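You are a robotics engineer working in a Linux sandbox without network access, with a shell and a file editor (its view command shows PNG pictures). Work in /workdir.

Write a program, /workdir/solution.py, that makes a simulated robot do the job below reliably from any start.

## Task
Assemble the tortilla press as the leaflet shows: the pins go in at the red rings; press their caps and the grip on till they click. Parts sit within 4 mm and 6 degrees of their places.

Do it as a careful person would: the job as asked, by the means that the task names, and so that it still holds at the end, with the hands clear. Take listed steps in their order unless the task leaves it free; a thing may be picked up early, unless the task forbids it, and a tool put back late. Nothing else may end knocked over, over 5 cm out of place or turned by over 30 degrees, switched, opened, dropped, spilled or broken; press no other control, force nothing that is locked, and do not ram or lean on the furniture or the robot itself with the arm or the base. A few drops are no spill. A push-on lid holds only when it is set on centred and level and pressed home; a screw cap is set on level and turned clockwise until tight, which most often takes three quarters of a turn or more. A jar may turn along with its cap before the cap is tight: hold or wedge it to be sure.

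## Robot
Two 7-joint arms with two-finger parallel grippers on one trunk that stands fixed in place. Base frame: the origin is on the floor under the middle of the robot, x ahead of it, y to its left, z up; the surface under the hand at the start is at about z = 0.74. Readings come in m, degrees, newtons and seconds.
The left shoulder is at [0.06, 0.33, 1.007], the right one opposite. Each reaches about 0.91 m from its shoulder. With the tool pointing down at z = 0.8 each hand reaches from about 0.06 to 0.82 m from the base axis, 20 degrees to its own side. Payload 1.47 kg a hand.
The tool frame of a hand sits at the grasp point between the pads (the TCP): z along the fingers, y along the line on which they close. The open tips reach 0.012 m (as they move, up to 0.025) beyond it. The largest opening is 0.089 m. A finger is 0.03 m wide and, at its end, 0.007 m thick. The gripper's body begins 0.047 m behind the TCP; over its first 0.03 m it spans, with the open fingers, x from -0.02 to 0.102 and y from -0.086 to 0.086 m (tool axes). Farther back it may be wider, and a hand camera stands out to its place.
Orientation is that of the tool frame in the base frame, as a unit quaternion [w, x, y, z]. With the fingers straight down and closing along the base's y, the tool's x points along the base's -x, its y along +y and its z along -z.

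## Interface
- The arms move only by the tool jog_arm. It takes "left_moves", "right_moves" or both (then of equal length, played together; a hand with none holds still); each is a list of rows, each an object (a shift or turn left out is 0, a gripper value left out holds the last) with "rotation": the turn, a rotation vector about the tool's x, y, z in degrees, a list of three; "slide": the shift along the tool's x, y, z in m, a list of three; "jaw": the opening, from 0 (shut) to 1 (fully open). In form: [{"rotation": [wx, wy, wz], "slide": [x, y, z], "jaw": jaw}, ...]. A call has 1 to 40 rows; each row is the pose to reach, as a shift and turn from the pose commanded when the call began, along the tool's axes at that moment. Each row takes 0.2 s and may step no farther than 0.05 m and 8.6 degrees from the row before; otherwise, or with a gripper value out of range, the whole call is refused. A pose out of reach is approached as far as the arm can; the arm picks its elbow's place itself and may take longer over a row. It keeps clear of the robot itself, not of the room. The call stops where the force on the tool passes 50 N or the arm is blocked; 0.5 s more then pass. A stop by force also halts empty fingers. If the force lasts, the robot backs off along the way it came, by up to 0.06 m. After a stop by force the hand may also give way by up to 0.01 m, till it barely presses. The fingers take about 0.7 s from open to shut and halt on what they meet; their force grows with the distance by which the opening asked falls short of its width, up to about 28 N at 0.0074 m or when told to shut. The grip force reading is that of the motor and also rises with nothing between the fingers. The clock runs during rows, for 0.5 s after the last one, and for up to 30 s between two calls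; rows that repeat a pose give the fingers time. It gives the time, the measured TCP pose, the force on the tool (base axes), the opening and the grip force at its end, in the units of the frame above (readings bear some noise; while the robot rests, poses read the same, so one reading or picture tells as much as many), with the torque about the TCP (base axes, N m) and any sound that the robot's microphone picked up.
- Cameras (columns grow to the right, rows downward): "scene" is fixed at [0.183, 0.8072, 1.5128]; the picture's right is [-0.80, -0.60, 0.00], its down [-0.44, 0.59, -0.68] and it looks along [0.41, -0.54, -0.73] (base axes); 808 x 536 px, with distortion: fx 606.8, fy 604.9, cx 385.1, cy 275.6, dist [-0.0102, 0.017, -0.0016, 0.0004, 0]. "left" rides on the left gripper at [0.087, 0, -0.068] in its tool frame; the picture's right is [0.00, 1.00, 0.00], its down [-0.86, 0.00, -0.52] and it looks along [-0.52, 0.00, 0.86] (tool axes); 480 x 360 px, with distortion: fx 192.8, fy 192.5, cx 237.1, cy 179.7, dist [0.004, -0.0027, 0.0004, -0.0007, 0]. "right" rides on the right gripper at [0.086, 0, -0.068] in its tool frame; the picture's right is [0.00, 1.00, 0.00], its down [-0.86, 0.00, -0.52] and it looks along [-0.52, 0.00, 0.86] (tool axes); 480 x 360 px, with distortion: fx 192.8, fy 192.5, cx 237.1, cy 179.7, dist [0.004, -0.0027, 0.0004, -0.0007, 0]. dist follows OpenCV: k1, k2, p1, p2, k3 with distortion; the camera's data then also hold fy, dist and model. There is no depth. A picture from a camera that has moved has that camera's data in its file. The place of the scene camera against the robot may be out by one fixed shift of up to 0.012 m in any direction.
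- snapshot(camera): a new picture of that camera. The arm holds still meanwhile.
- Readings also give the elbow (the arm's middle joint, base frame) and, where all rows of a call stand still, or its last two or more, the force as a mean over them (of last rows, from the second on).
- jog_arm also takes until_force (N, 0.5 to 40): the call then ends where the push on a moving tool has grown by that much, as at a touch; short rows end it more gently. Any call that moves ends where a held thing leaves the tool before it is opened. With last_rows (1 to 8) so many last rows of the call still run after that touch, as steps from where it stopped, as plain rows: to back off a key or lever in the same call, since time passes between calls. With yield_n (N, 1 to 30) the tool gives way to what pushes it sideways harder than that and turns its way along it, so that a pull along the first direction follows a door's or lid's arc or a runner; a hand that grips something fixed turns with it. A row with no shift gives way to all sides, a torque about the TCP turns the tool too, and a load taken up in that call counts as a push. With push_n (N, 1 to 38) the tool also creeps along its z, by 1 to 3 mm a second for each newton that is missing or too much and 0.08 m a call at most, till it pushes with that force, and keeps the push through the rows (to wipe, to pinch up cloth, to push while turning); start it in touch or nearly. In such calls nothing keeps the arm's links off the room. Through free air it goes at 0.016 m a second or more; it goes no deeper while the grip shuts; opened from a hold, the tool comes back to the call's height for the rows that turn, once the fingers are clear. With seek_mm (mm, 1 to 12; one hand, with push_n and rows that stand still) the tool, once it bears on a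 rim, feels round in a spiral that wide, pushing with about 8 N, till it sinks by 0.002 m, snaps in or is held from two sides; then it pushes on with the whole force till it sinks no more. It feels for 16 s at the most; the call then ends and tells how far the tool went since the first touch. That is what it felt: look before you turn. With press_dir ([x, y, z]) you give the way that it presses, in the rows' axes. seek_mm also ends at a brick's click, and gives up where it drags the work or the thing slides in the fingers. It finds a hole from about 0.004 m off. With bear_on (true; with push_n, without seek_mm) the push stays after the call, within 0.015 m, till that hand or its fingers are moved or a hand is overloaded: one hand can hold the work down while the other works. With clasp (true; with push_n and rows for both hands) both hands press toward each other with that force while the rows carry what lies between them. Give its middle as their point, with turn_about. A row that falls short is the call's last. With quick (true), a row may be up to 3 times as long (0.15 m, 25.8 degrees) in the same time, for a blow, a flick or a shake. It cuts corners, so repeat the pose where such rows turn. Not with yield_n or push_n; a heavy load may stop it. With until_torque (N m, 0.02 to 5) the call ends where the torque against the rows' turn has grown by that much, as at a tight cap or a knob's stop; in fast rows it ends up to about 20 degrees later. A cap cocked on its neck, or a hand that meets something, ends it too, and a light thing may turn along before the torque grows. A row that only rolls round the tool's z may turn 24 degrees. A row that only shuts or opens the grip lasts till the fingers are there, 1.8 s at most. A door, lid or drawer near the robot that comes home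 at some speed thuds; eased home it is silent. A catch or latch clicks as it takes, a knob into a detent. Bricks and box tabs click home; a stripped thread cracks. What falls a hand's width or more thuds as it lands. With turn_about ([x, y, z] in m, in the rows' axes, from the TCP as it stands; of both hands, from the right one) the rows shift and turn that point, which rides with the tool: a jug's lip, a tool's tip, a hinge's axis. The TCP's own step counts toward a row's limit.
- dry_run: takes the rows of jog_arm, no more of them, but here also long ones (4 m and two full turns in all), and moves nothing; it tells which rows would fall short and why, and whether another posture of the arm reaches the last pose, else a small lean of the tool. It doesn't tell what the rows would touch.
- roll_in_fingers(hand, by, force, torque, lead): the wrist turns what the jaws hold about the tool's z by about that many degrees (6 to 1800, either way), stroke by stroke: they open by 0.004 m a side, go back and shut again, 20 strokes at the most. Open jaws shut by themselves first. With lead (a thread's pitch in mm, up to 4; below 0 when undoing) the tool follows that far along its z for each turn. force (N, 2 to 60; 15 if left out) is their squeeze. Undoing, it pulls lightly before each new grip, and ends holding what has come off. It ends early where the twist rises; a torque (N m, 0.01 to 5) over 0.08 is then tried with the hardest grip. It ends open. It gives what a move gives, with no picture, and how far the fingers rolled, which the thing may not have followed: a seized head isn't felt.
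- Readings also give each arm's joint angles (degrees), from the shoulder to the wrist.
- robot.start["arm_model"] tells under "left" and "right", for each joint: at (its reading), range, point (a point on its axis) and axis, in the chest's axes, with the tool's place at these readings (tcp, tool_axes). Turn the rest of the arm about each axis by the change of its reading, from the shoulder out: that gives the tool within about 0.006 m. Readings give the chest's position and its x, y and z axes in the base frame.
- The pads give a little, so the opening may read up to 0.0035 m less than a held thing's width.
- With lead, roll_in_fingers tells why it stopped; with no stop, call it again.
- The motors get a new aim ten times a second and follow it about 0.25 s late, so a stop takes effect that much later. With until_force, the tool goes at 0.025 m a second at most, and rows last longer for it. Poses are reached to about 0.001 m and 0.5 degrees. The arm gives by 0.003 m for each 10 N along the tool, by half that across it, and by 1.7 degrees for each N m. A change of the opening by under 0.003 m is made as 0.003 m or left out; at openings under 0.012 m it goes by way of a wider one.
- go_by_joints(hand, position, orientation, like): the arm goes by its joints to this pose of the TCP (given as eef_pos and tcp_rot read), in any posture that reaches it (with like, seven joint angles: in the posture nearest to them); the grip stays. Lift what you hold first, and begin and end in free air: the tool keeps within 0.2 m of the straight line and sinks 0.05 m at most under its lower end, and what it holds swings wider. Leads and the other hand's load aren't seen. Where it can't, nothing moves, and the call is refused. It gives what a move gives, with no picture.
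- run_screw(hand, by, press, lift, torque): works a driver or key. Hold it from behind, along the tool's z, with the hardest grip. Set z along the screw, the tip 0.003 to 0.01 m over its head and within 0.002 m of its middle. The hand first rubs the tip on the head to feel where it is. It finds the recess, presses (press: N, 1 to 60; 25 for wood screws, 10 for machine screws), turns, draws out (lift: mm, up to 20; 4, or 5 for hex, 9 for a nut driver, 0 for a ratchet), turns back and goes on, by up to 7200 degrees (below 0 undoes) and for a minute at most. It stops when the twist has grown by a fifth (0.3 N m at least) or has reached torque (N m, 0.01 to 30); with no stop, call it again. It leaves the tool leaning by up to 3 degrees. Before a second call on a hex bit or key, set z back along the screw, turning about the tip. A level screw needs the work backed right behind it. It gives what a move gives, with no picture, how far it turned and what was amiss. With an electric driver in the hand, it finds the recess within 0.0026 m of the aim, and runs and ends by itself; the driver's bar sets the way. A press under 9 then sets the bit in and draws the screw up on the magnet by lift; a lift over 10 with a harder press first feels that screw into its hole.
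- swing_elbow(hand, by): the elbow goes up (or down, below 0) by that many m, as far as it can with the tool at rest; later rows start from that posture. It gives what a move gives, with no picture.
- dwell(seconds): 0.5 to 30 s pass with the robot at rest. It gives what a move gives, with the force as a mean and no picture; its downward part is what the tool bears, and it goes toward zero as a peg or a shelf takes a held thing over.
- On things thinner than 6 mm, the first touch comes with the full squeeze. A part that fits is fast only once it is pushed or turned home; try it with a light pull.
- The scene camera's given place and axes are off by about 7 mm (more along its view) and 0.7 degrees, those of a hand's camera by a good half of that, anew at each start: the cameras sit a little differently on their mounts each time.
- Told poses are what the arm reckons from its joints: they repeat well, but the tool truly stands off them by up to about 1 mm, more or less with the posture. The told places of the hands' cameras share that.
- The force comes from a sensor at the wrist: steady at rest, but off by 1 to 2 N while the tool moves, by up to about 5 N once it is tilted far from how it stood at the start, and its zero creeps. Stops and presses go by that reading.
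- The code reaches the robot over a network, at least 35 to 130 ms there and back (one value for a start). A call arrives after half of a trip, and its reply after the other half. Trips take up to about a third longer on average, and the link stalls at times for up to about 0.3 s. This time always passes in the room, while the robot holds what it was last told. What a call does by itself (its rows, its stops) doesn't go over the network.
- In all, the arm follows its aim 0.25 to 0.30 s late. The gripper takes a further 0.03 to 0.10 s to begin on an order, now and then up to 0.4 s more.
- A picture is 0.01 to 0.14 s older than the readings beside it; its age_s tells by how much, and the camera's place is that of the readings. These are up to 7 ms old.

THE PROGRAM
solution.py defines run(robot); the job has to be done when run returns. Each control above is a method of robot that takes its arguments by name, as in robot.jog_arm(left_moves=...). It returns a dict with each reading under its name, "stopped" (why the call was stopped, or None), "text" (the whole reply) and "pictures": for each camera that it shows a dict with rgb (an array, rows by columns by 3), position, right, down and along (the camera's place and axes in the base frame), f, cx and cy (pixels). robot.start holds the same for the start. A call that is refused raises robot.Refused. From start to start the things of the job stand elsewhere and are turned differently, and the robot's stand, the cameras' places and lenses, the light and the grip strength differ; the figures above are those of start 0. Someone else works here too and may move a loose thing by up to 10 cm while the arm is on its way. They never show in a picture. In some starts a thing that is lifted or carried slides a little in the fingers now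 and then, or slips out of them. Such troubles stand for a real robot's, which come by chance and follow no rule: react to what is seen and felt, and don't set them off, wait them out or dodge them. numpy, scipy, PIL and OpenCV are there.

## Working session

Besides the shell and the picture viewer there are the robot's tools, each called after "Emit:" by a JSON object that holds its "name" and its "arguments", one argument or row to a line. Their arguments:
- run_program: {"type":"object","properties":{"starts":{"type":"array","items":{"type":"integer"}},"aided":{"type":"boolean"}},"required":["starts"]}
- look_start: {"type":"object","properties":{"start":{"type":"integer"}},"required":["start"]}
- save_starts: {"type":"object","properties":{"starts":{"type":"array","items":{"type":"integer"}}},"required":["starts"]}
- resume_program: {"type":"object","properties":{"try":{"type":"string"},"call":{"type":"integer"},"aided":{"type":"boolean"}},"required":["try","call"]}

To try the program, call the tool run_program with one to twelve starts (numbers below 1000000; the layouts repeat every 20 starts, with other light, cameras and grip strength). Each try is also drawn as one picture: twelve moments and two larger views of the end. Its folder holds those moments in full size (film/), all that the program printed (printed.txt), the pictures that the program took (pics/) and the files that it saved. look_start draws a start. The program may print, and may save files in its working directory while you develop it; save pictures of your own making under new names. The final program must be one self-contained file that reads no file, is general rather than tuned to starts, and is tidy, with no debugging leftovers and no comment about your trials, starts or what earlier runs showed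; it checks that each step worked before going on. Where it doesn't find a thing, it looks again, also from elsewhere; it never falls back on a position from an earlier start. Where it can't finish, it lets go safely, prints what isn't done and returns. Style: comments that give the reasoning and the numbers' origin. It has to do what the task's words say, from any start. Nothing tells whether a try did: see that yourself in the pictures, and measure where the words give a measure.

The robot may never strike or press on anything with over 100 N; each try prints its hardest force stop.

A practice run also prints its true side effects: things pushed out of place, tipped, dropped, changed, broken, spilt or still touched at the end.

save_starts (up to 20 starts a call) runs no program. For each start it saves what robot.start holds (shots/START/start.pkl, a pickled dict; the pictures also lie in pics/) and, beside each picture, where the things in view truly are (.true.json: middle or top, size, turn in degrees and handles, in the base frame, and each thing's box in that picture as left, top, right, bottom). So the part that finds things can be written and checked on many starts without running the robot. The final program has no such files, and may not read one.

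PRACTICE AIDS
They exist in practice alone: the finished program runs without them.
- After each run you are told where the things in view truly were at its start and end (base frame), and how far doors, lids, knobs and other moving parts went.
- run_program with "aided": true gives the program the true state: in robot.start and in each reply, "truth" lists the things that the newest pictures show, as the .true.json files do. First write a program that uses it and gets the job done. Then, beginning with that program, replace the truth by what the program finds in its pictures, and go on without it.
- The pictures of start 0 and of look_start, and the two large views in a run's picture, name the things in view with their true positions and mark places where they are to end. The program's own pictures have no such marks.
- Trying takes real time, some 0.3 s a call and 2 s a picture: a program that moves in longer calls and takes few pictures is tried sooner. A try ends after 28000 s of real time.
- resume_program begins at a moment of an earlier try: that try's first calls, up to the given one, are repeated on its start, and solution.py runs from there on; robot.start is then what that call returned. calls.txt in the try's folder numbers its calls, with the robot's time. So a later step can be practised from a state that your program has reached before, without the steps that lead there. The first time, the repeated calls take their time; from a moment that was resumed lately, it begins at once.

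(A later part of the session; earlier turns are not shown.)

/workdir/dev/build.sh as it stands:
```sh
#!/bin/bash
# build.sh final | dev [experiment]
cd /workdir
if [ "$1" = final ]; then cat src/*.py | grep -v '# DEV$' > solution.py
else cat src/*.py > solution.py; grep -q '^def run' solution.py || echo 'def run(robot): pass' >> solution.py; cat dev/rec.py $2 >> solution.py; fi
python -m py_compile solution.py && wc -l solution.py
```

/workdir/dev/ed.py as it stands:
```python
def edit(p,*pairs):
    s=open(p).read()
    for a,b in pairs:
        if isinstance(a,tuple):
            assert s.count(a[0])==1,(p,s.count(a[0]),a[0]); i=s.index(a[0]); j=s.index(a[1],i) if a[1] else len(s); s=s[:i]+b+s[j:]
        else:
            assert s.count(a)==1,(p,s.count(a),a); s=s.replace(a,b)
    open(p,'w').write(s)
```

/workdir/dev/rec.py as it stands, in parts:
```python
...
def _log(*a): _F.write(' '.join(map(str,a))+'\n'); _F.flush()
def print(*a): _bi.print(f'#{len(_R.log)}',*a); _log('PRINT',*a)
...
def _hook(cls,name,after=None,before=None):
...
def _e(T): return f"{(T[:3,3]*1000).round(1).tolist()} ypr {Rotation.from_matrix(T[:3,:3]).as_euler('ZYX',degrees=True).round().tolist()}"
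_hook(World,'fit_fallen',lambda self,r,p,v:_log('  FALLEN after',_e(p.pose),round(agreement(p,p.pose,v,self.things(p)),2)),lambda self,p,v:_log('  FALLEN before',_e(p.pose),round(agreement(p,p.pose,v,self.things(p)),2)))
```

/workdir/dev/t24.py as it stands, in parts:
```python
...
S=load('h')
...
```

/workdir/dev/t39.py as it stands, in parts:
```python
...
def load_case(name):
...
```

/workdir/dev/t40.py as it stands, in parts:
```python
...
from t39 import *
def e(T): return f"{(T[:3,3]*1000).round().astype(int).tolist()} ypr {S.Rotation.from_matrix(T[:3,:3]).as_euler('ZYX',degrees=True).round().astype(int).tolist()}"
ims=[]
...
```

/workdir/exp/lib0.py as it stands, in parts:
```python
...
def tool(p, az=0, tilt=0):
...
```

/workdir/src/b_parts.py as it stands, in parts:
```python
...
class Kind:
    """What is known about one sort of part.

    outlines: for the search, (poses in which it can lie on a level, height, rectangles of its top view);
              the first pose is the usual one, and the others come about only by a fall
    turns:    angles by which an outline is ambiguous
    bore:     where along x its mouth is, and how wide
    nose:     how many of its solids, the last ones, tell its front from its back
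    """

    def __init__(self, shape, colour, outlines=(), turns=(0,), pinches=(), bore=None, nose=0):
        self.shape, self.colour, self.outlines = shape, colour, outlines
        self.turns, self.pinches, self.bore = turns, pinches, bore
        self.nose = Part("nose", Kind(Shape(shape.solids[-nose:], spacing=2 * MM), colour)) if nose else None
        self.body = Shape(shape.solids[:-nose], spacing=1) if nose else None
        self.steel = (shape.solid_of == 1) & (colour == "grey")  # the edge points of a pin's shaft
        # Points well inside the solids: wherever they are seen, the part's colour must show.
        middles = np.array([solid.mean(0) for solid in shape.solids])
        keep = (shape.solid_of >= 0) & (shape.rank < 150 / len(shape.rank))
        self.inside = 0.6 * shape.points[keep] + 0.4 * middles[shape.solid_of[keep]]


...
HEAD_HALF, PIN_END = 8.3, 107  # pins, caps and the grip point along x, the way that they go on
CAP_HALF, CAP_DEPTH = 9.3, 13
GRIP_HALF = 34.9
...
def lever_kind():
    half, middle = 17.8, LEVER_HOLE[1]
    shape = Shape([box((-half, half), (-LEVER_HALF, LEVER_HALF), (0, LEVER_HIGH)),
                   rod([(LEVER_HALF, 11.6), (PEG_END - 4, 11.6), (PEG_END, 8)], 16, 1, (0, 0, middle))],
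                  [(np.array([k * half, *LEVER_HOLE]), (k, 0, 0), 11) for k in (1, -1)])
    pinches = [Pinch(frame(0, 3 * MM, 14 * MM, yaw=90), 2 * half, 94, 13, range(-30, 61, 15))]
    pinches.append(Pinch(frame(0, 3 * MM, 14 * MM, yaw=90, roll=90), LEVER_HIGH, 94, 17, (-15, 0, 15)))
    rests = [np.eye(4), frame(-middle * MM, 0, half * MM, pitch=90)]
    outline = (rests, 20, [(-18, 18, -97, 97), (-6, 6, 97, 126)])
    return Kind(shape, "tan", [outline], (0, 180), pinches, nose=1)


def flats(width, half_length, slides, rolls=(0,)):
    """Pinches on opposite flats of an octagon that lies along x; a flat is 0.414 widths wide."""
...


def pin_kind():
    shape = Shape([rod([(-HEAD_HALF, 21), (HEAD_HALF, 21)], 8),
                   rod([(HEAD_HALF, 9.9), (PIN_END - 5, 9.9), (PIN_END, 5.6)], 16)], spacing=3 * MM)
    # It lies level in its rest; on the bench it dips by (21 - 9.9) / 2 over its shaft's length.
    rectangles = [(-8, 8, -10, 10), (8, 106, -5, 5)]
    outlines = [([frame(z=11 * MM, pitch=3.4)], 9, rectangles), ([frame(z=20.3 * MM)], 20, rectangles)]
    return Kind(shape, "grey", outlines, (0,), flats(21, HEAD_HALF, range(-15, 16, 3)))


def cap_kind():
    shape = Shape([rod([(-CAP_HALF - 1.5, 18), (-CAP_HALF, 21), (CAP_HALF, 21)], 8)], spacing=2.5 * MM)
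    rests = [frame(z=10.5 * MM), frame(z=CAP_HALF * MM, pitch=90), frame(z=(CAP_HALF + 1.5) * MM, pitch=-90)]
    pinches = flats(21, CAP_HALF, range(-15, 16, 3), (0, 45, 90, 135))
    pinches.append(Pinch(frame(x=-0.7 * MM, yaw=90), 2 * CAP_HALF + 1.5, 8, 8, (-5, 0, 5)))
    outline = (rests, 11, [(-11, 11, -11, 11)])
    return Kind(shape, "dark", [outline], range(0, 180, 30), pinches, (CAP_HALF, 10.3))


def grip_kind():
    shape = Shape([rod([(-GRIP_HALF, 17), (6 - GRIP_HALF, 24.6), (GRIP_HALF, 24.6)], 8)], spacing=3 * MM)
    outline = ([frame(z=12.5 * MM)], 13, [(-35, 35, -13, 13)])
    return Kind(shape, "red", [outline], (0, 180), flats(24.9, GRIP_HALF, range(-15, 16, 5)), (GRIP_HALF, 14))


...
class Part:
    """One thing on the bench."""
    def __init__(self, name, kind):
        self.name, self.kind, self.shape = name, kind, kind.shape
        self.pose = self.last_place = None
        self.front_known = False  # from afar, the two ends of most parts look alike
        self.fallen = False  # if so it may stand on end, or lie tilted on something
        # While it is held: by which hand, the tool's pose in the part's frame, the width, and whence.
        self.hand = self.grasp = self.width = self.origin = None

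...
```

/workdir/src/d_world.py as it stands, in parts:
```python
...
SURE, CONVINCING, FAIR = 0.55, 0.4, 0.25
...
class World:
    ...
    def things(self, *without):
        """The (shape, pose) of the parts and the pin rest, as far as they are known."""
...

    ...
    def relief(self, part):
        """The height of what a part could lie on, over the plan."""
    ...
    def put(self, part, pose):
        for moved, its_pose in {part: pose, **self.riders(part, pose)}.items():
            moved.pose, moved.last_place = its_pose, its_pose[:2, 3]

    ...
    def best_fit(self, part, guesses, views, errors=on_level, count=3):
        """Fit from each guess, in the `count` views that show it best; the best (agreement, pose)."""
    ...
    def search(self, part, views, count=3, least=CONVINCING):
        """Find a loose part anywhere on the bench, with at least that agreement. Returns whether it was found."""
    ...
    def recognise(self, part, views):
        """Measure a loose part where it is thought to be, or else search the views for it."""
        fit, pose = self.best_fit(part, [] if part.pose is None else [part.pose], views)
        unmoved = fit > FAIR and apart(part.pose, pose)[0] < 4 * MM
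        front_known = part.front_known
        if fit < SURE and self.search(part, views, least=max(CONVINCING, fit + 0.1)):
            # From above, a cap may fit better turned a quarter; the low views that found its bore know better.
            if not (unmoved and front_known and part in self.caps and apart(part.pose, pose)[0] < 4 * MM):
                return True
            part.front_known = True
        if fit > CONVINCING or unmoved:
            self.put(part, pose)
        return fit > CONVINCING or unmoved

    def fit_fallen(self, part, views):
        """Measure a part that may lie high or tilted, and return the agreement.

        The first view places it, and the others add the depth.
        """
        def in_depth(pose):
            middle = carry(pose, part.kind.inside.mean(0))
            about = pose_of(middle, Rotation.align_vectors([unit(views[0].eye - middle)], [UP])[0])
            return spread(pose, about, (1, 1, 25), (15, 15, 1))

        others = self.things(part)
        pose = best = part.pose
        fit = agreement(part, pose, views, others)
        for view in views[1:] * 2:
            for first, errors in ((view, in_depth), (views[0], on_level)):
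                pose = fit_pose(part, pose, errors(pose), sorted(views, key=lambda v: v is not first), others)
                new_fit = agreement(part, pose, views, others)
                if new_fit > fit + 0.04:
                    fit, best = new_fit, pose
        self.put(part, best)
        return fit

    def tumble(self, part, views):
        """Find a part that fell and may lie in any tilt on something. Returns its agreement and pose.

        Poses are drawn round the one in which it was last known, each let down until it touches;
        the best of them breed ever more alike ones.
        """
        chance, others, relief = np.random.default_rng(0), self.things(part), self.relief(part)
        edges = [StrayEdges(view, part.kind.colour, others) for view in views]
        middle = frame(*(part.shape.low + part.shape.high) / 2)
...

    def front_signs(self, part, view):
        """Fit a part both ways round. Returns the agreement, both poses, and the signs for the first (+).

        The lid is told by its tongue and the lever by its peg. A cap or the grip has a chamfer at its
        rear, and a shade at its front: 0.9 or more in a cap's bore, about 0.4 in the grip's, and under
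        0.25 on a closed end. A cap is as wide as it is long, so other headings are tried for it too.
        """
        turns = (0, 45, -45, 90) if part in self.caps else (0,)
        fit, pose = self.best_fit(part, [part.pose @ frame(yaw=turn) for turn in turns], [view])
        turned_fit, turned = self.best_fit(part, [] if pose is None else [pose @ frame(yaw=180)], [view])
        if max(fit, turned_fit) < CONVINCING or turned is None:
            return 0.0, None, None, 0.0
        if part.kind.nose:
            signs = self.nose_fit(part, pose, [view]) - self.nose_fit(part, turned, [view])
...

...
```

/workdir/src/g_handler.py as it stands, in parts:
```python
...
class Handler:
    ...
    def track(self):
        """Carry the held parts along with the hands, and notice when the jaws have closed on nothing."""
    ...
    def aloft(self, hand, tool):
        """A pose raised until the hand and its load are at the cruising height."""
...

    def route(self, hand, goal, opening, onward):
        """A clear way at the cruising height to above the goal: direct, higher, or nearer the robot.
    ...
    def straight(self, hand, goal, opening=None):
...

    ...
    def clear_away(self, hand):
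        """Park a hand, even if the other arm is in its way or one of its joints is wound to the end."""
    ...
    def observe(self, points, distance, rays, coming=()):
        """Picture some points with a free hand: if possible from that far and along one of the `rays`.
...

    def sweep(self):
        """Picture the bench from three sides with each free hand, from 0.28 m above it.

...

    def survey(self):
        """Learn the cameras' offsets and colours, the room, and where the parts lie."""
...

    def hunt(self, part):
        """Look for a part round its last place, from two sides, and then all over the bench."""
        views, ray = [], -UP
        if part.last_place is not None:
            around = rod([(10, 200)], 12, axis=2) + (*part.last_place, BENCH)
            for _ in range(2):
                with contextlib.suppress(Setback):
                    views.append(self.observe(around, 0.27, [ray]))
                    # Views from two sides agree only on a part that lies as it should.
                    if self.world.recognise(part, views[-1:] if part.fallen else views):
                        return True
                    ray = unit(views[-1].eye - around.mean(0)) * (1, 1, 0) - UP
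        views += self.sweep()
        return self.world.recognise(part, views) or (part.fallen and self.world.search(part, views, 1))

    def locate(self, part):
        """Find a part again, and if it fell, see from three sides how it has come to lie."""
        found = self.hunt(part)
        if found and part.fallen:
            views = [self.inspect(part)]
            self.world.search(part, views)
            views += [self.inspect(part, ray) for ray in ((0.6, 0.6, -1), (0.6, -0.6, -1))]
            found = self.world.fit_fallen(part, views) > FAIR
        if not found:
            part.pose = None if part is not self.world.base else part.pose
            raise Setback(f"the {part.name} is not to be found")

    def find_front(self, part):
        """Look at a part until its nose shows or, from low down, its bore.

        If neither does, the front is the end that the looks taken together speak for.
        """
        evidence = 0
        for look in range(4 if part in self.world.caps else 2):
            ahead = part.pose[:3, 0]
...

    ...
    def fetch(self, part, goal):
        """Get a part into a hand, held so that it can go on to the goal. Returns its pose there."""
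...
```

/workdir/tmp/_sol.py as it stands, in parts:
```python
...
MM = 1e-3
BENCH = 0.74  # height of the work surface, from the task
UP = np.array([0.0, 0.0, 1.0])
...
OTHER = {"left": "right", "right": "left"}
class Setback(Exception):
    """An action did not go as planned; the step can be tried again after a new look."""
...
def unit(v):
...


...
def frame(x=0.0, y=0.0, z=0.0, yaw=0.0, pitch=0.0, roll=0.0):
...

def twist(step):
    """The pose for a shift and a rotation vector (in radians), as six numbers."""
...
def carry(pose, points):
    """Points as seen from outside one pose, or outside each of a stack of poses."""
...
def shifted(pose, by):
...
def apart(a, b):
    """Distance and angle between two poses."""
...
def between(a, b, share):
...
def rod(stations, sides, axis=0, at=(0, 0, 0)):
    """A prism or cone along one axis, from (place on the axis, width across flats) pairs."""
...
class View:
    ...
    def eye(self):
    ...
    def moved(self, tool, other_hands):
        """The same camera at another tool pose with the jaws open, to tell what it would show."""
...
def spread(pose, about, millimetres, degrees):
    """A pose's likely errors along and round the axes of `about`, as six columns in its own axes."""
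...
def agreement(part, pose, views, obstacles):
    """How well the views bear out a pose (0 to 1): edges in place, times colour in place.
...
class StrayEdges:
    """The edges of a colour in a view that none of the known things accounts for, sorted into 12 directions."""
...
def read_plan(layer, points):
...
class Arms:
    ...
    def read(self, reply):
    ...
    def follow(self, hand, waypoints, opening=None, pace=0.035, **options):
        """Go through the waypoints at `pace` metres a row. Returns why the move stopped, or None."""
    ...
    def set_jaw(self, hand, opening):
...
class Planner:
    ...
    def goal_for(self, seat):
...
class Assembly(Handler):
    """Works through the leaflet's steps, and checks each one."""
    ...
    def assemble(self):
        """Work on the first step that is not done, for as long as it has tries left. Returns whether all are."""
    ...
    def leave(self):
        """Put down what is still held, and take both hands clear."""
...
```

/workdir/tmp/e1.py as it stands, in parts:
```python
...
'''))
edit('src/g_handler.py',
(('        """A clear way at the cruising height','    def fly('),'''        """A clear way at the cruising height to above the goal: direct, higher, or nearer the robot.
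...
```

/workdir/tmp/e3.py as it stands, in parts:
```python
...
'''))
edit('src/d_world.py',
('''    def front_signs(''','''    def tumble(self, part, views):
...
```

```bash
cd /workdir && cat > tmp/e4.py <<'E'
import sys; sys.path.insert(0,'dev')
from ed import edit
edit('src/d_world.py',
(('    def tumble(self, part, views):','    def front_signs('),'''    def tumble(self, part, views, reach):
        """Find a part that fell within about `reach` of its last pose, however it lies. Returns whether it was found.

        Poses are drawn at random and let down until they touch something. The 300 with most
        edges in place then each take the best of some small changes, and the worse ones drop out.
        """
        chance, others = np.random.default_rng(0), self.things(part)
        edges = [StrayEdges(view, part.kind.colour, others) for view in views]
        middle, size = frame(*(part.shape.low + part.shape.high) / 2), part.shape.high - part.shape.low
        steps = np.r_[1, 1, 1, 2 / np.sqrt(size @ size - size ** 2)]  # turns that move the ends as far as the shifts

        def varied(poses, count, by):
            return poses @ middle @ twist(chance.normal(size=(count * len(poses), 6)) * by * steps).reshape(
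                count, -1, 4, 4) @ inv(middle)

        def support(table, blur):
            return np.array([np.mean([stray.support(part.shape, row, blur) for stray in edges], 0) for row in table])

        poses = varied(np.tile(part.last_pose, (300, 1, 1)), 200, reach)
        points = carry(poses, np.vstack([part.shape.corners, part.kind.inside[::4]]))
        poses[..., 2, 3] += (read_plan(self.relief(part), points) - points[..., 2]).max(-1)
        poses = poses.reshape(-1, 4, 4)[np.argsort(-support(poses, 6), axis=None)[:300]]
        for change, count in ((5, 200), (4, 150), (3, 100), (3, 80), (2, 60), (2, 40), (1, 20), (1, 4)):
            table = np.vstack([poses[None], varied(poses, 6000 // len(poses), change * MM)])
            scores = support(table, change + 1)
            poses = table[scores.argmax(0), np.arange(len(poses))][np.argsort(-scores.max(0))[:count]]
        # Of the poses that look the same, the most upright is taken.
        poses = [max((pose @ turn for turn in part.kind.symmetries), key=lambda same: same[2, 2]) for pose in poses]
        fit, pose = self.best_fit(part, poses, views, lambda pose: spread(pose, pose, (3, 3, 3), (4, 4, 4)))
        if fit > CONVINCING:
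            self.put(part, pose)
            part.front_known = part in self.pins
        return fit > CONVINCING

'''),
('moved.pose, moved.last_place = its_pose, its_pose[:2, 3]','moved.pose = moved.last_pose = its_pose'))
edit('src/b_parts.py',
('self.pose = self.last_place = None','self.pose = self.last_pose = None'),
('''    nose:     how many of its solids, the last ones, tell its front from its back
''','''    nose:     how many of its solids, the last ones, tell its front from its back
    symmetry: the least turn that leaves it looking the same
'''),
('''pinches=(), bore=None, nose=0):
''','''pinches=(), bore=None, nose=0, symmetry=np.eye(4)):
'''),
('''        self.nose = Part(''','''        self.symmetries = [np.linalg.matrix_power(symmetry, k) for k in range(8)]
        self.nose = Part('''),
('(0, 180), pinches, nose=1)','(0, 180), pinches, nose=1, symmetry=frame(z=2 * middle * MM, pitch=180))'),
('flats(21, HEAD_HALF, range(-15, 16, 3)))','flats(21, HEAD_HALF, range(-15, 16, 3)), symmetry=frame(roll=45))'),
('pinches, (CAP_HALF, 10.3))','pinches, (CAP_HALF, 10.3), symmetry=frame(roll=45))'),
('''    return Kind(shape, "red", [outline], (0, 180), flats(24.9, GRIP_HALF, range(-15, 16, 5)), (GRIP_HALF, 14))
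''','''    pinches = flats(24.9, GRIP_HALF, range(-15, 16, 5))
    return Kind(shape, "red", [outline], (0, 180), pinches, (GRIP_HALF, 14), symmetry=frame(roll=45))
'''))
edit('src/g_handler.py',
('if part.last_place is not None:','if part.last_pose is not None:'),
('(*part.last_place, BENCH)','(*part.last_pose[:2, 3], BENCH)'))
E
python tmp/e4.py; cat > dev/t41.py <<'E'
# small parts: fit_fallen against tumble, from the colour search's result
import sys; sys.path.insert(0,'dev')
from t39 import *
def e(T): return f"{(T[:3,3]*1000).round().astype(int).tolist()} ypr {S.Rotation.from_matrix(T[:3,:3]).as_euler('ZYX',degrees=True).round().astype(int).tolist()}"
for name in sys.argv[1:]:
    job,part,views=load_case(name); w=job.world
    if part.kind.nose: continue
    k=next((k for k,v in enumerate(views) if w.search(part,[v])),None)
    if k is None or len(views)<k+4: print(name,part.name,'not found',k); continue
    vs=views[k+1:k+4]; w.search(part,vs[:1]); T0=part.pose
    f=w.fit_fallen(part,vs); T1=part.pose; w.put(part,T0); t=time.time(); ok=w.tumble(part,vs,0.008)
    print(name[4:],part.name,f'old {f:.2f} {e(T1)} | new {ok} {S.agreement(part,part.pose,vs,w.things(part)):.2f} {e(part.pose)} {time.time()-t:.0f}s',flush=True)
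E
L=($(ls tmp/fall | sed 's/.pkl//')); (python dev/t41.py ${L[@]:0:18} > tmp/o1.txt 2>&1 &); python dev/t41.py ${L[@]:18}; sleep 3; cat tmp/o1.txt
```

```text
start65_107 pin old 0.54 [494, -43, 751] ypr [86, -15, -1] | new True 0.60 [494, -43, 751] ypr [85, -15, 4] 6s
start65_334 pin old 0.61 [522, -40, 753] ypr [43, -15, -15] | new True 0.62 [522, -40, 754] ypr [43, -15, 29] 5s
start65_434 cap old 0.60 [504, 279, 855] ypr [95, 0, 0] | new True 0.53 [504, 278, 855] ypr [92, -3, 0] 5s
start65_515 grip old 0.65 [645, 170, 753] ypr [163, 0, -11] | new True 0.65 [645, 171, 753] ypr [163, 0, -11] 5s
start54_137 cap old 0.61 [575, 49, 751] ypr [5, 1, 0] | new True 0.49 [575, 49, 749] ypr [5, 1, 0] 5s
start54_295 pin old 0.57 [490, -136, 759] ypr [85, 0, 0] | new True 0.57 [490, -136, 759] ypr [85, -1, 1] 6s
start54_405 cap old 0.64 [623, -62, 750] ypr [101, -1, 1] | new True 0.60 [624, -62, 750] ypr [101, -3, 0] 5s
start54_496 grip old 0.70 [654, -54, 753] ypr [175, 0, 17] | new True 0.69 [654, -54, 754] ypr [175, 0, 17] 5s
start57_84 pin old 0.43 [665, 47, 752] ypr [49, 3, -1] | new False 0.36 [665, 47, 751] ypr [47, 3, 0] 5s
start64_126 cap old 0.72 [830, -26, 750] ypr [53, 0, 0] | new True 0.76 [829, -26, 751] ypr [52, 0, 1] 5s
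start54_101 pin old 0.58 [512, 293, 751] ypr [67, 5, 0] | new True 0.58 [511, 293, 751] ypr [66, 6, 0] 5s
start57_176 cap old 0.59 [599, -78, 750] ypr [120, 6, 1] | new True 0.61 [599, -78, 750] ypr [120, 5, 1] 5s
start57_80 pin old 0.58 [544, -205, 751] ypr [-108, 3, 0] | new True 0.57 [545, -205, 751] ypr [-108, 2, 4] 5s
start58_175 cap old 0.59 [684, -91, 750] ypr [108, 0, 0] | new True 0.40 [685, -92, 749] ypr [108, -4, -1] 5s
start58_70 pin old 0.63 [546, -203, 756] ypr [67, -8, -28] | new True 0.67 [546, -203, 756] ypr [67, -8, 16] 5s
start62_267 cap old 0.80 [650, -68, 751] ypr [172, -89, -104] | new True 0.83 [650, -68, 751] ypr [177, -89, -106] 5s
start62_98 pin old 0.40 [552, -159, 755] ypr [85, -6, -25] | new True 0.58 [553, -141, 757] ypr [86, -7, -1] 5s
start63_148 cap old 0.68 [711, -75, 751] ypr [-131, -89, -171] | new True 0.67 [711, -75, 752] ypr [-90, -89, -30] 5s
start63_69 pin old 0.58 [476, -241, 760] ypr [92, 3, -1] | new True 0.50 [476, -241, 760] ypr [91, -1, 0] 5s
```

```bash
cd /workdir && cat > tmp/e5.py <<'E'
import sys; sys.path.insert(0,'dev')
from ed import edit
edit('src/d_world.py',
(('    def fit_fallen(self, part, views):','    def front_signs('),'''    def find_fallen(self, part, views, reach, least):
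        """Find a part that fell within about `reach` of its last pose, however it lies, with at least that agreement.

        Poses are drawn at random and let down until they touch something. The 300 with the most edges
        in place then each take the best of some small changes, round by round, and the worse ones drop out.
        """
        if len(views) < 2:
            return False
        chance, size = np.random.default_rng(0), part.shape.high - part.shape.low
        edges = [StrayEdges(view, part.kind.colour, self.things(part)) for view in views]
        middle = frame(*part.shape.low + size / 2)
        scales = np.r_[1, 1, 1, 2 / np.sqrt(size @ size - size ** 2)]  # such turns move its corners as the shifts do

        def varied(poses, count, by):
            changes = twist(chance.normal(size=(count * len(poses), 6)) * by * scales).reshape(count, -1, 4, 4)
            return poses @ middle @ changes @ inv(middle)

        def support(table, blur):
            return np.array([np.mean([stray.support(part.shape, row, blur) for stray in edges], 0) for row in table])

        poses = varied(np.tile(part.last_pose, (300, 1, 1)), 200, reach)
        points = carry(poses, np.vstack([part.shape.corners, part.kind.inside[::4]]))
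        poses[..., 2, 3] += (read_plan(self.relief(part), points) - points[..., 2]).max(-1)
        poses = poses.reshape(-1, 4, 4)[np.argsort(-support(poses, 6), axis=None)[:300]]
        for change, count in ((5, 200), (4, 150), (3, 100), (3, 80), (2, 60), (2, 40), (1, 20), (1, 4)):
            table = np.vstack([poses[None], varied(poses, 6000 // len(poses), change * MM)])
            scores = support(table, change + 1)
            poses = table[scores.argmax(0), np.arange(len(poses))][np.argsort(-scores.max(0))[:count]]
        fit, pose = self.best_fit(part, poses, views, lambda guess: spread(guess, guess, (3, 3, 3), (4, 4, 4)))
        if fit > least:
            # Of the poses that look the same, the most upright one is taken.
            self.put(part, max((pose @ turn for turn in part.kind.symmetries), key=lambda same: same[2, 2]))
            part.front_known = part in self.pins
        return fit > least

'''),
('''        if fit < SURE and self.search(part, views, least=max(CONVINCING, fit + 0.1)):
''','''        doubtful = fit < SURE and not (unmoved and part.fallen)  # the search knows only level poses
        if doubtful and self.search(part, views, least=max(CONVINCING, fit + 0.1)):
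'''))
edit('src/g_handler.py',
(('    def hunt(self, part):','    def find_front('),'''    def hunt(self, part):
        """Look for a part round its last place, from two sides, and then all over the bench."""
        views, ray = [], -UP
        for _ in range(0 if part.last_pose is None else 2):
            with contextlib.suppress(Setback):
                views.append(self.look_about(part, ray))
                # Views from two sides agree only on a part that lies as it should.
                if self.world.recognise(part, views[-1:] if part.fallen else views):
                    return True
                ray = unit(views[-1].eye - part.last_pose[:3, 3]) * (1, 1, 0) - UP
        views += self.sweep()
        return self.world.recognise(part, views) or (part.fallen and self.world.search(part, views, 1))

    def locate(self, part):
        """Find a part again, and if it fell, see from three sides how it has come to lie."""
        def from_three_sides(picture):
            views = []
            for ray in ((0, 0, -1), (0.6, 0.6, -1), (0.6, -0.6, -1)):
                with contextlib.suppress(Setback):
                    views.append(picture(part, ray))
            return views

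        # The lid and the lever do not roll away, but they may lie tilted on the press, where no colour shows them.
        if part.fallen and part.kind.nose:
            if self.world.find_fallen(part, from_three_sides(self.look_about), 0.035, CONVINCING):
                return
        found = self.hunt(part)
        if found and part.fallen:
            found = self.world.find_fallen(part, from_three_sides(self.inspect), 0.012, FAIR)
        if not found:
            part.pose = None if part is not self.world.base else part.pose
            raise Setback(f"the {part.name} is not to be found")

'''),
('''    def sweep(self):''','''    def look_about(self, part, ray):
        """A picture of all within 0.1 m of where a part last was, from high enough to clear it."""
        place = (*part.last_pose[:2, 3], BENCH + (0.05 if part.fallen else 0.01))
        return self.observe(rod([(0, 200)], 12, axis=2) + place, 0.27, [ray])

    def sweep(self):'''))
edit('dev/rec.py',
(("_hook(World,'fit_fallen'",None),'''_hook(World,'find_fallen',lambda self,r,p,v,*a:_log('  FALLEN',r,a[0],_e(p.pose) if r else '',round(agreement(p,p.pose,v,self.things(p)),2) if r else ''))
'''))
E
python tmp/e5.py; cat > dev/x_drop2.py <<'E'
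_mount=Assembly.mount
def _slipping(self,seat):
    if not hasattr(self,'_rng'): self._rng=np.random.default_rng(int(self.robot.start['pictures']['left']['rgb'].sum())%2**31); self._n={'lid':1,'lever':3}
    part=seat.part; r=self._rng
    if self._n.get(seat.name,0)>0:
        end=self.fetch(part,self.planner.goal_for(seat)); hand=part.hand; self._n[seat.name]-=1
        goal=shifted(end,-seat.stops[0]*seat.way)@part.grasp
        self.clear_away(OTHER[hand]); self.straight(hand,self.aloft(hand,self.arms.tool[hand]))
        path=self.route(hand,goal,self.arms.opening[hand],[])
        near=[k for k,T in enumerate(path) if norm((T-path[-1])[:2,3])<0.16]; k=int(r.choice(near))
        poses=[]; last=self.arms.tool[hand]
        for T in path[:k+3]:
            d,a=apart(last,T); c=int(max(d/0.035,a/7.5))+1; poses+=[between(last,T,(j+1)/c) for j in range(c)]; last=T
        if len(poses)>8: self.arms.follow(hand,poses[:-8]); poses=poses[-8:]
        rows=self.arms.rows(hand,poses); rows[max(0,len(rows)-2)]['jaw']=0.65
        self.arms.read(self.robot.jog_arm(**{hand+'_moves':rows})); self.arms.set_jaw(hand,0); seat.tries=1
        print('DROP',part.name,(self.arms.tool[hand][:3,3]*1000).round().tolist()); self.track()
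    _mount(self,seat)
Assembly.mount=_slipping
def _experiment(robot):
    job=Assembly(robot); job.survey(); job.seats=[job.seats[k] for k in (0,1,3)]; print('RESULT',job.assemble()); job.leave()
E
dev/build.sh dev dev/x_drop2.py && python dev/chk.py 2>&1 | tail -5; cat dev/chk.py | head -20
```

```text
2488 solution.py
Traceback (most recent call last):
  File "/workdir/dev/chk.py", line 5, in <module>
    n,rest=line.split(':',1)
    ^^^^^^
ValueError: not enough values to unpack (expected 2, got 1)
# chk.py: reads lines "N: base x y yaw | lid x y z yaw | lever x y z yaw | pins... " from pasted text on stdin
import sys,re,numpy as np
txt=sys.stdin.read()
for line in txt.strip().split('\n'):
    n,rest=line.split(':',1)
    items=[(m[0],np.array(eval(m[1]))*1000,float(m[2])) for m in re.findall(r'(\w+) (\[[^\]]*\]) ?(-?\d+)',rest)]
    b=[i for i in items if i[0]=='base'][0]; c,s=np.cos(np.radians(b[2])),np.sin(np.radians(b[2]))
    out=[]
    for k,p,y in items:
        if k=='base': continue
        d=p-b[1]; out.append(f"{k}({c*d[0]+s*d[1]:.0f},{-s*d[0]+c*d[1]:.0f},{p[2]:.0f}"+(f",{(y-b[2]+180)%360-180:.0f}°)" if k in('lid','lever','grip') else ')'))
    print(n,' '.join(out))
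```

Emit:
{"name": "run_program", "arguments": {
  "starts": [74,70,76,61,60,58]
}}

```text
start 74: the program ran to its end; ended at 407 s after 179 calls; force stops 0; side effects: press lid was dropped, not set down; picture: runs/016_start74/film.png
truly, at the start (base frame, m): press base middle [0.616, 0.18, 0.796], turned 84.0 degrees; press lid middle [0.596, 0.444, 0.763], turned -94.0 degrees; press lever middle [0.727, 0.01, 0.754], turned -86.0 degrees; hinge pin middle [0.494, -0.093, 0.76], turned -95.0 degrees; hinge pin middle [0.548, -0.097, 0.76], turned -95.0 degrees; lever grip middle [0.702, -0.069, 0.752], turned -105.0 degrees; end cap middle [0.624, -0.061, 0.751], turned 19.0 degrees; end cap middle [0.633, -0.2, 0.751], turned 19.0 degrees; pin rest middle [0.521, -0.09, 0.75], turned -95.0 degrees
truly, at the end (base frame, m): press base middle [0.616, 0.18, 0.796], turned 84.0 degrees; press lid middle [0.596, 0.182, 0.793], turned 83.0 degrees; press lever middle [0.727, 0.01, 0.754], turned -86.0 degrees; hinge pin middle [0.501, 0.194, 0.794], turned 167.0 degrees; hinge pin middle [0.548, -0.097, 0.76], turned -75.0 degrees; lever grip middle [0.702, -0.069, 0.752], turned -105.0 degrees; end cap middle [0.624, -0.061, 0.751], turned 19.0 degrees; end cap middle [0.633, -0.2, 0.751], turned 19.0 degrees; pin rest middle [0.521, -0.09, 0.75], turned -95.0 degrees
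#43 DROP lid [598.0, 292.0, 922.0]
#43 lid: the lid slipped out of the fingers
#62 lid: the lid slipped out of the fingers
#179 Traceback (most recent call last):
  File "solution.py", line 2458, in run
    try: (_experiment if '_experiment' in globals() else _run)(_R)
         ~~~~~~~~~~~~~~~~~~~~~~~~~~~~~~~~~~~~~~~~~~~~~~~~~~~~~^^^^
  File "solution.py", line 2488, in _experiment
    job=Assembly(robot); job.survey(); job.seats=[job.seats[k] for k in (0,1,3)]; print('RESULT',job.assemble()); job.leave()
                                                                                                 ~~~~~~~~~~~~^^
  File "solution.py", line 2318, in assemble
    self.attempt(seat)
    ~~~~~~~~~~~~^^^^^^
  File "solution.py", line 2425, in g
    r=f(self,*a,**k)
  File "solution.py", line 2299, in attempt
    self.station_base(seat)
    ~~~~~~~~~~~~~~~~~^^^^^^
  File "solution.py", line 2051, in station_base
    plan = self.planner.better_station(remaining, 1.6 if seat.tries < 3 else 0.8)
  File "solution.py", line 1584, in better_station
    if max(efforts) < bearable:
       ~~~^^^^^^^^^
ValueError: max() iterable argument is empty

#179 calls 179 real 535 cpu 38

start 70: the program ran to its end; ended at 288 s after 125 calls; force stops 0; side effects: none; picture: runs/016_start70/film.png
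truly, at the start (base frame, m): press base middle [0.611, 0.138, 0.796], turned -91.0 degrees; press lid middle [0.616, 0.41, 0.763], turned 130.0 degrees; press lever middle [0.636, -0.062, 0.754], turned -87.0 degrees; hinge pin middle [0.47, -0.19, 0.76], turned -103.0 degrees; hinge pin middle [0.522, -0.202, 0.76], turned -103.0 degrees; lever grip middle [0.597, -0.128, 0.752], turned -95.0 degrees; end cap middle [0.68, -0.166, 0.751], turned -3.0 degrees; end cap middle [0.781, -0.158, 0.751], turned 4.0 degrees; pin rest middle [0.497, -0.191, 0.75], turned -103.0 degrees
truly, at the end (base frame, m): press base middle [0.611, 0.138, 0.796], turned -91.0 degrees; press lid middle [0.631, 0.139, 0.793], turned -90.0 degrees; press lever middle [0.636, -0.062, 0.754], turned -87.0 degrees; hinge pin middle [0.727, 0.135, 0.794], turned 179.0 degrees; hinge pin middle [0.522, -0.202, 0.76], turned -83.0 degrees; lever grip middle [0.597, -0.128, 0.752], turned -95.0 degrees; end cap middle [0.68, -0.166, 0.751], turned -3.0 degrees; end cap middle [0.781, -0.158, 0.751], turned 4.0 degrees; tortilla press leaflet middle [0.88, 0.318, 0.873], turned -90.0 degrees; pin rest middle [0.497, -0.191, 0.75], turned -103.0 degrees; drip pan middle [0.575, 0.605, 0.752], turned 0.0 degrees
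#43 DROP lid [620.0, 164.0, 922.0]
#43 lid: the lid slipped out of the fingers
#125 Traceback (most recent call last):
  File "solution.py", line 2458, in run
    try: (_experiment if '_experiment' in globals() else _run)(_R)
         ~~~~~~~~~~~~~~~~~~~~~~~~~~~~~~~~~~~~~~~~~~~~~~~~~~~~~^^^^
  File "solution.py", line 2488, in _experiment
    job=Assembly(robot); job.survey(); job.seats=[job.seats[k] for k in (0,1,3)]; print('RESULT',job.assemble()); job.leave()
                                                                                                 ~~~~~~~~~~~~^^
  File "solution.py", line 2318, in assemble
    self.attempt(seat)
    ~~~~~~~~~~~~^^^^^^
  File "solution.py", line 2425, in g
    r=f(self,*a,**k)
  File "solution.py", line 2299, in attempt
    self.station_base(seat)
    ~~~~~~~~~~~~~~~~~^^^^^^
  File "solution.py", line 2051, in station_base
    plan = self.planner.better_station(remaining, 1.6 if seat.tries < 3 else 0.8)
  File "solution.py", line 1584, in better_station
    if max(efforts) < bearable:
       ~~~^^^^^^^^^
ValueError: max() iterable argument is empty

#125 calls 125 real 375 cpu 24

start 76: the program ran to its end; ended at 250 s after 113 calls; force stops 0; side effects: none; picture: runs/016_start76/film.png
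truly, at the start (base frame, m): press base middle [0.601, 0.182, 0.796], turned -93.0 degrees; press lid middle [0.527, 0.45, 0.763], turned -11.0 degrees; press lever middle [0.637, -0.016, 0.754], turned -87.0 degrees; hinge pin middle [0.431, -0.151, 0.76], turned -67.0 degrees; hinge pin middle [0.48, -0.129, 0.76], turned -67.0 degrees; lever grip middle [0.747, -0.085, 0.752], turned -114.0 degrees; end cap middle [0.61, -0.092, 0.751], turned 28.0 degrees; end cap middle [0.549, -0.188, 0.751], turned 3.0 degrees; pin rest middle [0.453, -0.135, 0.75], turned -67.0 degrees
truly, at the end (base frame, m): press base middle [0.601, 0.182, 0.796], turned -93.0 degrees; press lid middle [0.621, 0.182, 0.793], turned -93.0 degrees; press lever middle [0.637, -0.016, 0.754], turned -87.0 degrees; hinge pin middle [0.717, 0.174, 0.794], turned 177.0 degrees; hinge pin middle [0.48, -0.129, 0.76], turned -47.0 degrees; lever grip middle [0.747, -0.085, 0.752], turned -114.0 degrees; end cap middle [0.61, -0.092, 0.751], turned 28.0 degrees; end cap middle [0.549, -0.188, 0.751], turned 3.0 degrees; tortilla press leaflet middle [0.865, 0.423, 0.873], turned -89.0 degrees; pin rest middle [0.453, -0.135, 0.75], turned -67.0 degrees
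#42 DROP lid [584.0, 258.0, 923.0]
#42 lid: the lid slipped out of the fingers
#113 Traceback (most recent call last):
  File "solution.py", line 2458, in run
    try: (_experiment if '_experiment' in globals() else _run)(_R)
         ~~~~~~~~~~~~~~~~~~~~~~~~~~~~~~~~~~~~~~~~~~~~~~~~~~~~~^^^^
  File "solution.py", line 2488, in _experiment
    job=Assembly(robot); job.survey(); job.seats=[job.seats[k] for k in (0,1,3)]; print('RESULT',job.assemble()); job.leave()
                                                                                                 ~~~~~~~~~~~~^^
  File "solution.py", line 2318, in assemble
    self.attempt(seat)
    ~~~~~~~~~~~~^^^^^^
  File "solution.py", line 2425, in g
    r=f(self,*a,**k)
  File "solution.py", line 2299, in attempt
    self.station_base(seat)
    ~~~~~~~~~~~~~~~~~^^^^^^
  File "solution.py", line 2051, in station_base
    plan = self.planner.better_station(remaining, 1.6 if seat.tries < 3 else 0.8)
  File "solution.py", line 1584, in better_station
    if max(efforts) < bearable:
       ~~~^^^^^^^^^
ValueError: max() iterable argument is empty

#113 calls 113 real 371 cpu 23

start 61: the program ran to its end; ended at 309 s after 133 calls; force stops 0; side effects: none; picture: runs/016_start61/film.png
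truly, at the start (base frame, m): press base middle [0.558, 0.111, 0.796], turned 83.0 degrees; press lid middle [0.643, 0.384, 0.763], turned -18.0 degrees; press lever middle [0.584, -0.052, 0.754], turned -89.0 degrees; hinge pin middle [0.467, -0.182, 0.76], turned -108.0 degrees; hinge pin middle [0.518, -0.199, 0.76], turned -108.0 degrees; lever grip middle [0.73, -0.128, 0.752], turned -93.0 degrees; end cap middle [0.657, -0.133, 0.751], turned 40.0 degrees; end cap middle [0.606, -0.226, 0.751], turned 29.0 degrees; pin rest middle [0.494, -0.186, 0.75], turned -108.0 degrees
truly, at the end (base frame, m): press base middle [0.558, 0.111, 0.796], turned 83.0 degrees; press lid middle [0.538, 0.114, 0.793], turned 83.0 degrees; press lever middle [0.584, -0.052, 0.754], turned -89.0 degrees; hinge pin middle [0.443, 0.129, 0.794], turned 84.0 degrees; hinge pin middle [0.518, -0.2, 0.76], turned -89.0 degrees; lever grip middle [0.73, -0.128, 0.752], turned -93.0 degrees; end cap middle [0.657, -0.133, 0.751], turned 40.0 degrees; end cap middle [0.606, -0.226, 0.751], turned 29.0 degrees; pin rest middle [0.494, -0.186, 0.75], turned -109.0 degrees
#42 DROP lid [548.0, 113.0, 923.0]
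#42 lid: the lid slipped out of the fingers
#133 Traceback (most recent call last):
  File "solution.py", line 2458, in run
    try: (_experiment if '_experiment' in globals() else _run)(_R)
         ~~~~~~~~~~~~~~~~~~~~~~~~~~~~~~~~~~~~~~~~~~~~~~~~~~~~~^^^^
  File "solution.py", line 2488, in _experiment
    job=Assembly(robot); job.survey(); job.seats=[job.seats[k] for k in (0,1,3)]; print('RESULT',job.assemble()); job.leave()
                                                                                                 ~~~~~~~~~~~~^^
  File "solution.py", line 2318, in assemble
    self.attempt(seat)
    ~~~~~~~~~~~~^^^^^^
  File "solution.py", line 2425, in g
    r=f(self,*a,**k)
  File "solution.py", line 2299, in attempt
    self.station_base(seat)
    ~~~~~~~~~~~~~~~~~^^^^^^
  File "solution.py", line 2051, in station_base
    plan = self.planner.better_station(remaining, 1.6 if seat.tries < 3 else 0.8)
  File "solution.py", line 1584, in better_station
    if max(efforts) < bearable:
       ~~~^^^^^^^^^
ValueError: max() iterable argument is empty

#133 calls 133 real 401 cpu 25

start 60: the program ran to its end; ended at 345 s after 147 calls; force stops 0; side effects: none; picture: runs/016_start60/film.png
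truly, at the start (base frame, m): press base middle [0.634, 0.201, 0.796], turned -89.0 degrees; press lid middle [0.585, 0.478, 0.763], turned -24.0 degrees; press lever middle [0.733, 0.071, 0.754], turned -90.0 degrees; hinge pin middle [0.436, -0.091, 0.76], turned -94.0 degrees; hinge pin middle [0.49, -0.095, 0.76], turned -94.0 degrees; lever grip middle [0.673, 0.001, 0.752], turned -65.0 degrees; end cap middle [0.556, -0.02, 0.751], turned 39.0 degrees; end cap middle [0.538, -0.118, 0.751], turned -14.0 degrees; pin rest middle [0.463, -0.088, 0.75], turned -94.0 degrees
truly, at the end (base frame, m): press base middle [0.632, 0.201, 0.796], turned -88.0 degrees; press lid middle [0.652, 0.203, 0.793], turned -88.0 degrees; press lever middle [0.659, 0.048, 0.754], turned -91.0 degrees; hinge pin middle [0.748, 0.203, 0.794], turned -178.0 degrees; lever grip middle [0.673, 0.001, 0.752], turned -65.0 degrees; end cap middle [0.556, -0.02, 0.751], turned 39.0 degrees; end cap middle [0.538, -0.118, 0.751], turned -14.0 degrees; tortilla press leaflet middle [0.895, 0.42, 0.873], turned -91.0 degrees
#43 DROP lid [631.0, 254.0, 921.0]
#43 lid: the lid slipped out of the fingers
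#147 Traceback (most recent call last):
  File "solution.py", line 2458, in run
    try: (_experiment if '_experiment' in globals() else _run)(_R)
         ~~~~~~~~~~~~~~~~~~~~~~~~~~~~~~~~~~~~~~~~~~~~~~~~~~~~~^^^^
  File "solution.py", line 2488, in _experiment
    job=Assembly(robot); job.survey(); job.seats=[job.seats[k] for k in (0,1,3)]; print('RESULT',job.assemble()); job.leave()
                                                                                                 ~~~~~~~~~~~~^^
  File "solution.py", line 2318, in assemble
    self.attempt(seat)
    ~~~~~~~~~~~~^^^^^^
  File "solution.py", line 2425, in g
    r=f(self,*a,**k)
  File "solution.py", line 2299, in attempt
    self.station_base(seat)
    ~~~~~~~~~~~~~~~~~^^^^^^
  File "solution.py", line 2051, in station_base
    plan = self.planner.better_station(remaining, 1.6 if seat.tries < 3 else 0.8)
  File "solution.py", line 1584, in better_station
    if max(efforts) < bearable:
       ~~~^^^^^^^^^
ValueError: max() iterable argument is empty

#147 calls 147 real 466 cpu 31

start 58: the program ran to its end; ended at 273 s after 125 calls; force stops 0; side effects: none; picture: runs/016_start58/film.png
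truly, at the start (base frame, m): press base middle [0.631, 0.155, 0.796], turned -94.0 degrees; press lid middle [0.618, 0.438, 0.763], turned -1.0 degrees; press lever middle [0.634, -0.012, 0.754], turned -97.0 degrees; hinge pin middle [0.519, -0.131, 0.76], turned -115.0 degrees; hinge pin middle [0.568, -0.154, 0.76], turned -115.0 degrees; lever grip middle [0.829, 0.045, 0.752], turned -64.0 degrees; end cap middle [0.639, -0.129, 0.751], turned -25.0 degrees; end cap middle [0.663, -0.182, 0.751], turned 13.0 degrees; pin rest middle [0.546, -0.138, 0.75], turned -115.0 degrees
truly, at the end (base frame, m): press base middle [0.631, 0.155, 0.796], turned -94.0 degrees; press lid middle [0.652, 0.153, 0.793], turned -95.0 degrees; press lever middle [0.634, -0.012, 0.754], turned -97.0 degrees; hinge pin middle [0.519, -0.131, 0.76], turned -134.0 degrees; hinge pin middle [0.748, 0.145, 0.794], turned 176.0 degrees; lever grip middle [0.829, 0.045, 0.752], turned -64.0 degrees; end cap middle [0.639, -0.129, 0.751], turned -25.0 degrees; tortilla press leaflet middle [0.911, 0.446, 0.873], turned -93.0 degrees; pin rest middle [0.546, -0.138, 0.75], turned -115.0 degrees
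#42 DROP lid [640.0, 154.0, 922.0]
#42 lid: the lid slipped out of the fingers
#125 Traceback (most recent call last):
  File "solution.py", line 2458, in run
    try: (_experiment if '_experiment' in globals() else _run)(_R)
         ~~~~~~~~~~~~~~~~~~~~~~~~~~~~~~~~~~~~~~~~~~~~~~~~~~~~~^^^^
  File "solution.py", line 2488, in _experiment
    job=Assembly(robot); job.survey(); job.seats=[job.seats[k] for k in (0,1,3)]; print('RESULT',job.assemble()); job.leave()
                                                                                                 ~~~~~~~~~~~~^^
  File "solution.py", line 2318, in assemble
    self.attempt(seat)
    ~~~~~~~~~~~~^^^^^^
  File "solution.py", line 2425, in g
    r=f(self,*a,**k)
  File "solution.py", line 2299, in attempt
    self.station_base(seat)
    ~~~~~~~~~~~~~~~~~^^^^^^
  File "solution.py", line 2051, in station_base
    plan = self.planner.better_station(remaining, 1.6 if seat.tries < 3 else 0.8)
  File "solution.py", line 1584, in better_station
    if max(efforts) < bearable:
       ~~~^^^^^^^^^
ValueError: max() iterable argument is empty

#125 calls 125 real 401 cpu 23
```

```bash
cd /workdir && for n in 74 70 76 61 60 58; do echo == $n; grep -E "FALLEN|PLAN|FINISH|EXAMINE|DONE|short " runs/016_start$n/log.txt | cut -c1-120 | tr '\n' ';' | sed 's/  */ /g'; echo; done; python - <<'E'
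import sys; sys.path.insert(0,'dev')
from ed import edit
edit('dev/x_drop2.py',("{'lid':1,'lever':3}","{'lever':3}"),
(("def _experiment",None),'''class _End(BaseException): pass
_attempt=Assembly.attempt
def _upto(self,seat):
    if seat.name=="lever's pin": raise _End
    _attempt(self,seat)
Assembly.attempt=_upto
def _experiment(robot):
    job=Assembly(robot); job.survey(); job.seats[2].checked=True
    try: print('RESULT',job.assemble())
    except _End: print('RESULT lever seated')
    job.leave()
'''))
E
dev/build.sh dev dev/x_drop2.py
```

```text
== 74
 PLAN lid left [584.8, 444.8, 785.8] -5/0 -> [606.9, 179.8, 816.3] 174/0 final; FALLEN True 0.035 [594.4, 330.8, 759.3] ypr [174.0, 0.0, 12.0] 0.62; PLAN lid left [594.1, 332.0, 806.1] -96/12 -> [606.9, 179.8, 816.3] 174/0 final; FALLEN True 0.035 [593.0, 329.7, 759.7] ypr [176.0, -0.0, 12.0] 0.6; PLAN lid left [593.5, 330.9, 806.4] -94/12 -> [606.9, 179.9, 816.2] 174/0 final; short 47.8; short 0.9; EXAMINE [0.9, 0.4, 0.4];DONE lid [0.2 0.9 0.4]; PLAN pin right [490.4, -142.7, 781.0] -95/0 -> [611.2, -130.0, 771.9] -180/3 stage; PLAN pin left [594.2, -130.0, 770.3] -0/12 -> [501.8, 257.4, 812.2] -98/21 final; short 88.2; short 63.6; short 28.1; short 0.5; EXAMINE [0.5, 0.6, 0.2];DONE lid's pin [0.7 1.3 0.6];
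== 70
 PLAN lid left [625.0, 417.2, 785.5] 40/0 -> [620.6, 138.4, 816.8] 179/0 final; FALLEN True 0.035 [612.1, 223.2, 769.3] ypr [-137.0, -0.0, 0.0] 0.68; PLAN lid left [618.6, 217.1, 815.2] 133/0 -> [620.6, 138.4, 816.8] 179/0 final; short 47.7; short 1.6; EXAMINE [1.6, 0.8, 0.5];DONE lid [-0.5 0.9 0.3]; PLAN pin right [456.8, -252.0, 779.8] 77/15 -> [717.1, 71.7, 811.6] 94/33 final; short 87.6; short 63.4; short 33.9; EXAMINE [33.9, 2.3, 0.5]; FINISH [37.9, 0.2, 0.6]; EXAMINE [1.0, 0.0, 0.0];DONE lid's pin [0.4 0.8 0.3];
== 76
 PLAN lid left [524.7, 439.1, 785.6] -101/0 -> [610.3, 181.2, 816.0] 177/0 final; FALLEN True 0.035 [559.3, 308.4, 799.8] ypr [-65.0, -10.0, -27.0] 0.61; PLAN lid left [579.7, 326.1, 839.3] -157/16 -> [606.1, 181.4, 817.5] 177/15 final; short 47.9; short 1.1; EXAMINE [1.1, 0.4, 0.4];DONE lid [-0.5 0. 0.5]; PLAN pin right [455.2, -210.3, 776.3] 113/15 -> [709.7, 110.9, 810.1] 89/21 final; short 88.0; short 64.3; short 28.4; short -0.1; EXAMINE [-0.1, 0.9, 0.3];DONE lid's pin [1.9 1.1 0.8];
== 61
 PLAN lid left [639.2, 373.7, 785.2] 72/0 -> [547.9, 112.6, 815.9] 173/0 final; FALLEN True 0.035 [556.3, 119.3, 789.4] ypr [84.0, 0.0, 12.0] 0.62; PLAN lid left [557.7, 119.3, 836.1] 174/12 -> [547.9, 112.6, 815.9] 173/0 final; short 47.8; short 0.8; EXAMINE [0.8, 0.5, 0.4];DONE lid [-0.5 0.4 0.2]; PLAN pin right [448.9, -234.1, 780.1] -109/15 -> [427.9, 256.4, 771.5] -120/12 stage; PLAN pin left [422.1, 246.3, 770.3] 60/12 -> [450.7, 192.4, 812.5] -97/15 final; short 88.5; short 63.7; short 28.5; short 0.1; EXAMINE [0.1, 1.3, 0.3];DONE lid's pin [2. 0.9 0.7];
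== 60
 PLAN lid left [579.9, 467.7, 786.2] -114/0 -> [643.7, 201.3, 816.8] -179/0 final; FALLEN True 0.035 [606.7, 342.7, 761.7] ypr [-50.0, -8.0, -6.0] 0.79; PLAN lid left [613.4, 356.2, 806.3] -140/10 -> [643.7, 201.3, 816.8] -179/0 final; short 48.3; short 1.7; EXAMINE [1.7, 0.7, 0.3];DONE lid [-0.2 1.2 0.3]; PLAN pin right [487.6, -142.8, 780.8] -94/0 -> [489.4, 81.1, 771.9] -60/3 stage; PLAN pin left [496.8, 68.2, 774.0] 120/12 -> [739.1, 140.3, 813.5] 96/33 final; short 88.0; short 64.0; short 30.2; short 18.9; EXAMINE [18.9, 3.6, 0.3]; FINISH [18.4, 0.3, 0.5]; EXAMINE [1.0, 0.0, 0.0];DONE lid's pin [-0. 1.1 0.2];
== 58
 PLAN lid left [617.6, 427.2, 785.7] -91/0 -> [640.5, 154.2, 816.1] 176/0 final; FALLEN True 0.035 [628.8, 180.1, 834.5] ypr [-86.0, 1.0, -10.0] 0.55; PLAN lid left [642.3, 180.3, 880.2] -176/5 -> [636.3, 154.6, 817.6] 176/15 final; short 48.6; short 0.8; EXAMINE [0.8, 0.8, 0.4];DONE lid [-0.2 1.4 0.3]; PLAN pin right [541.2, -211.5, 782.0] 65/15 -> [731.8, 83.0, 814.0] 90/33 final; short 87.6; short 64.5; short 29.0; short 26.2; EXAMINE [26.2, 2.4, 0.3]; FINISH [28.2, 0.4, 0.5]; EXAMINE [1.8, 0.0, 0.0];DONE lid's pin [0.7 0.9 0.3];
2497 solution.py
```

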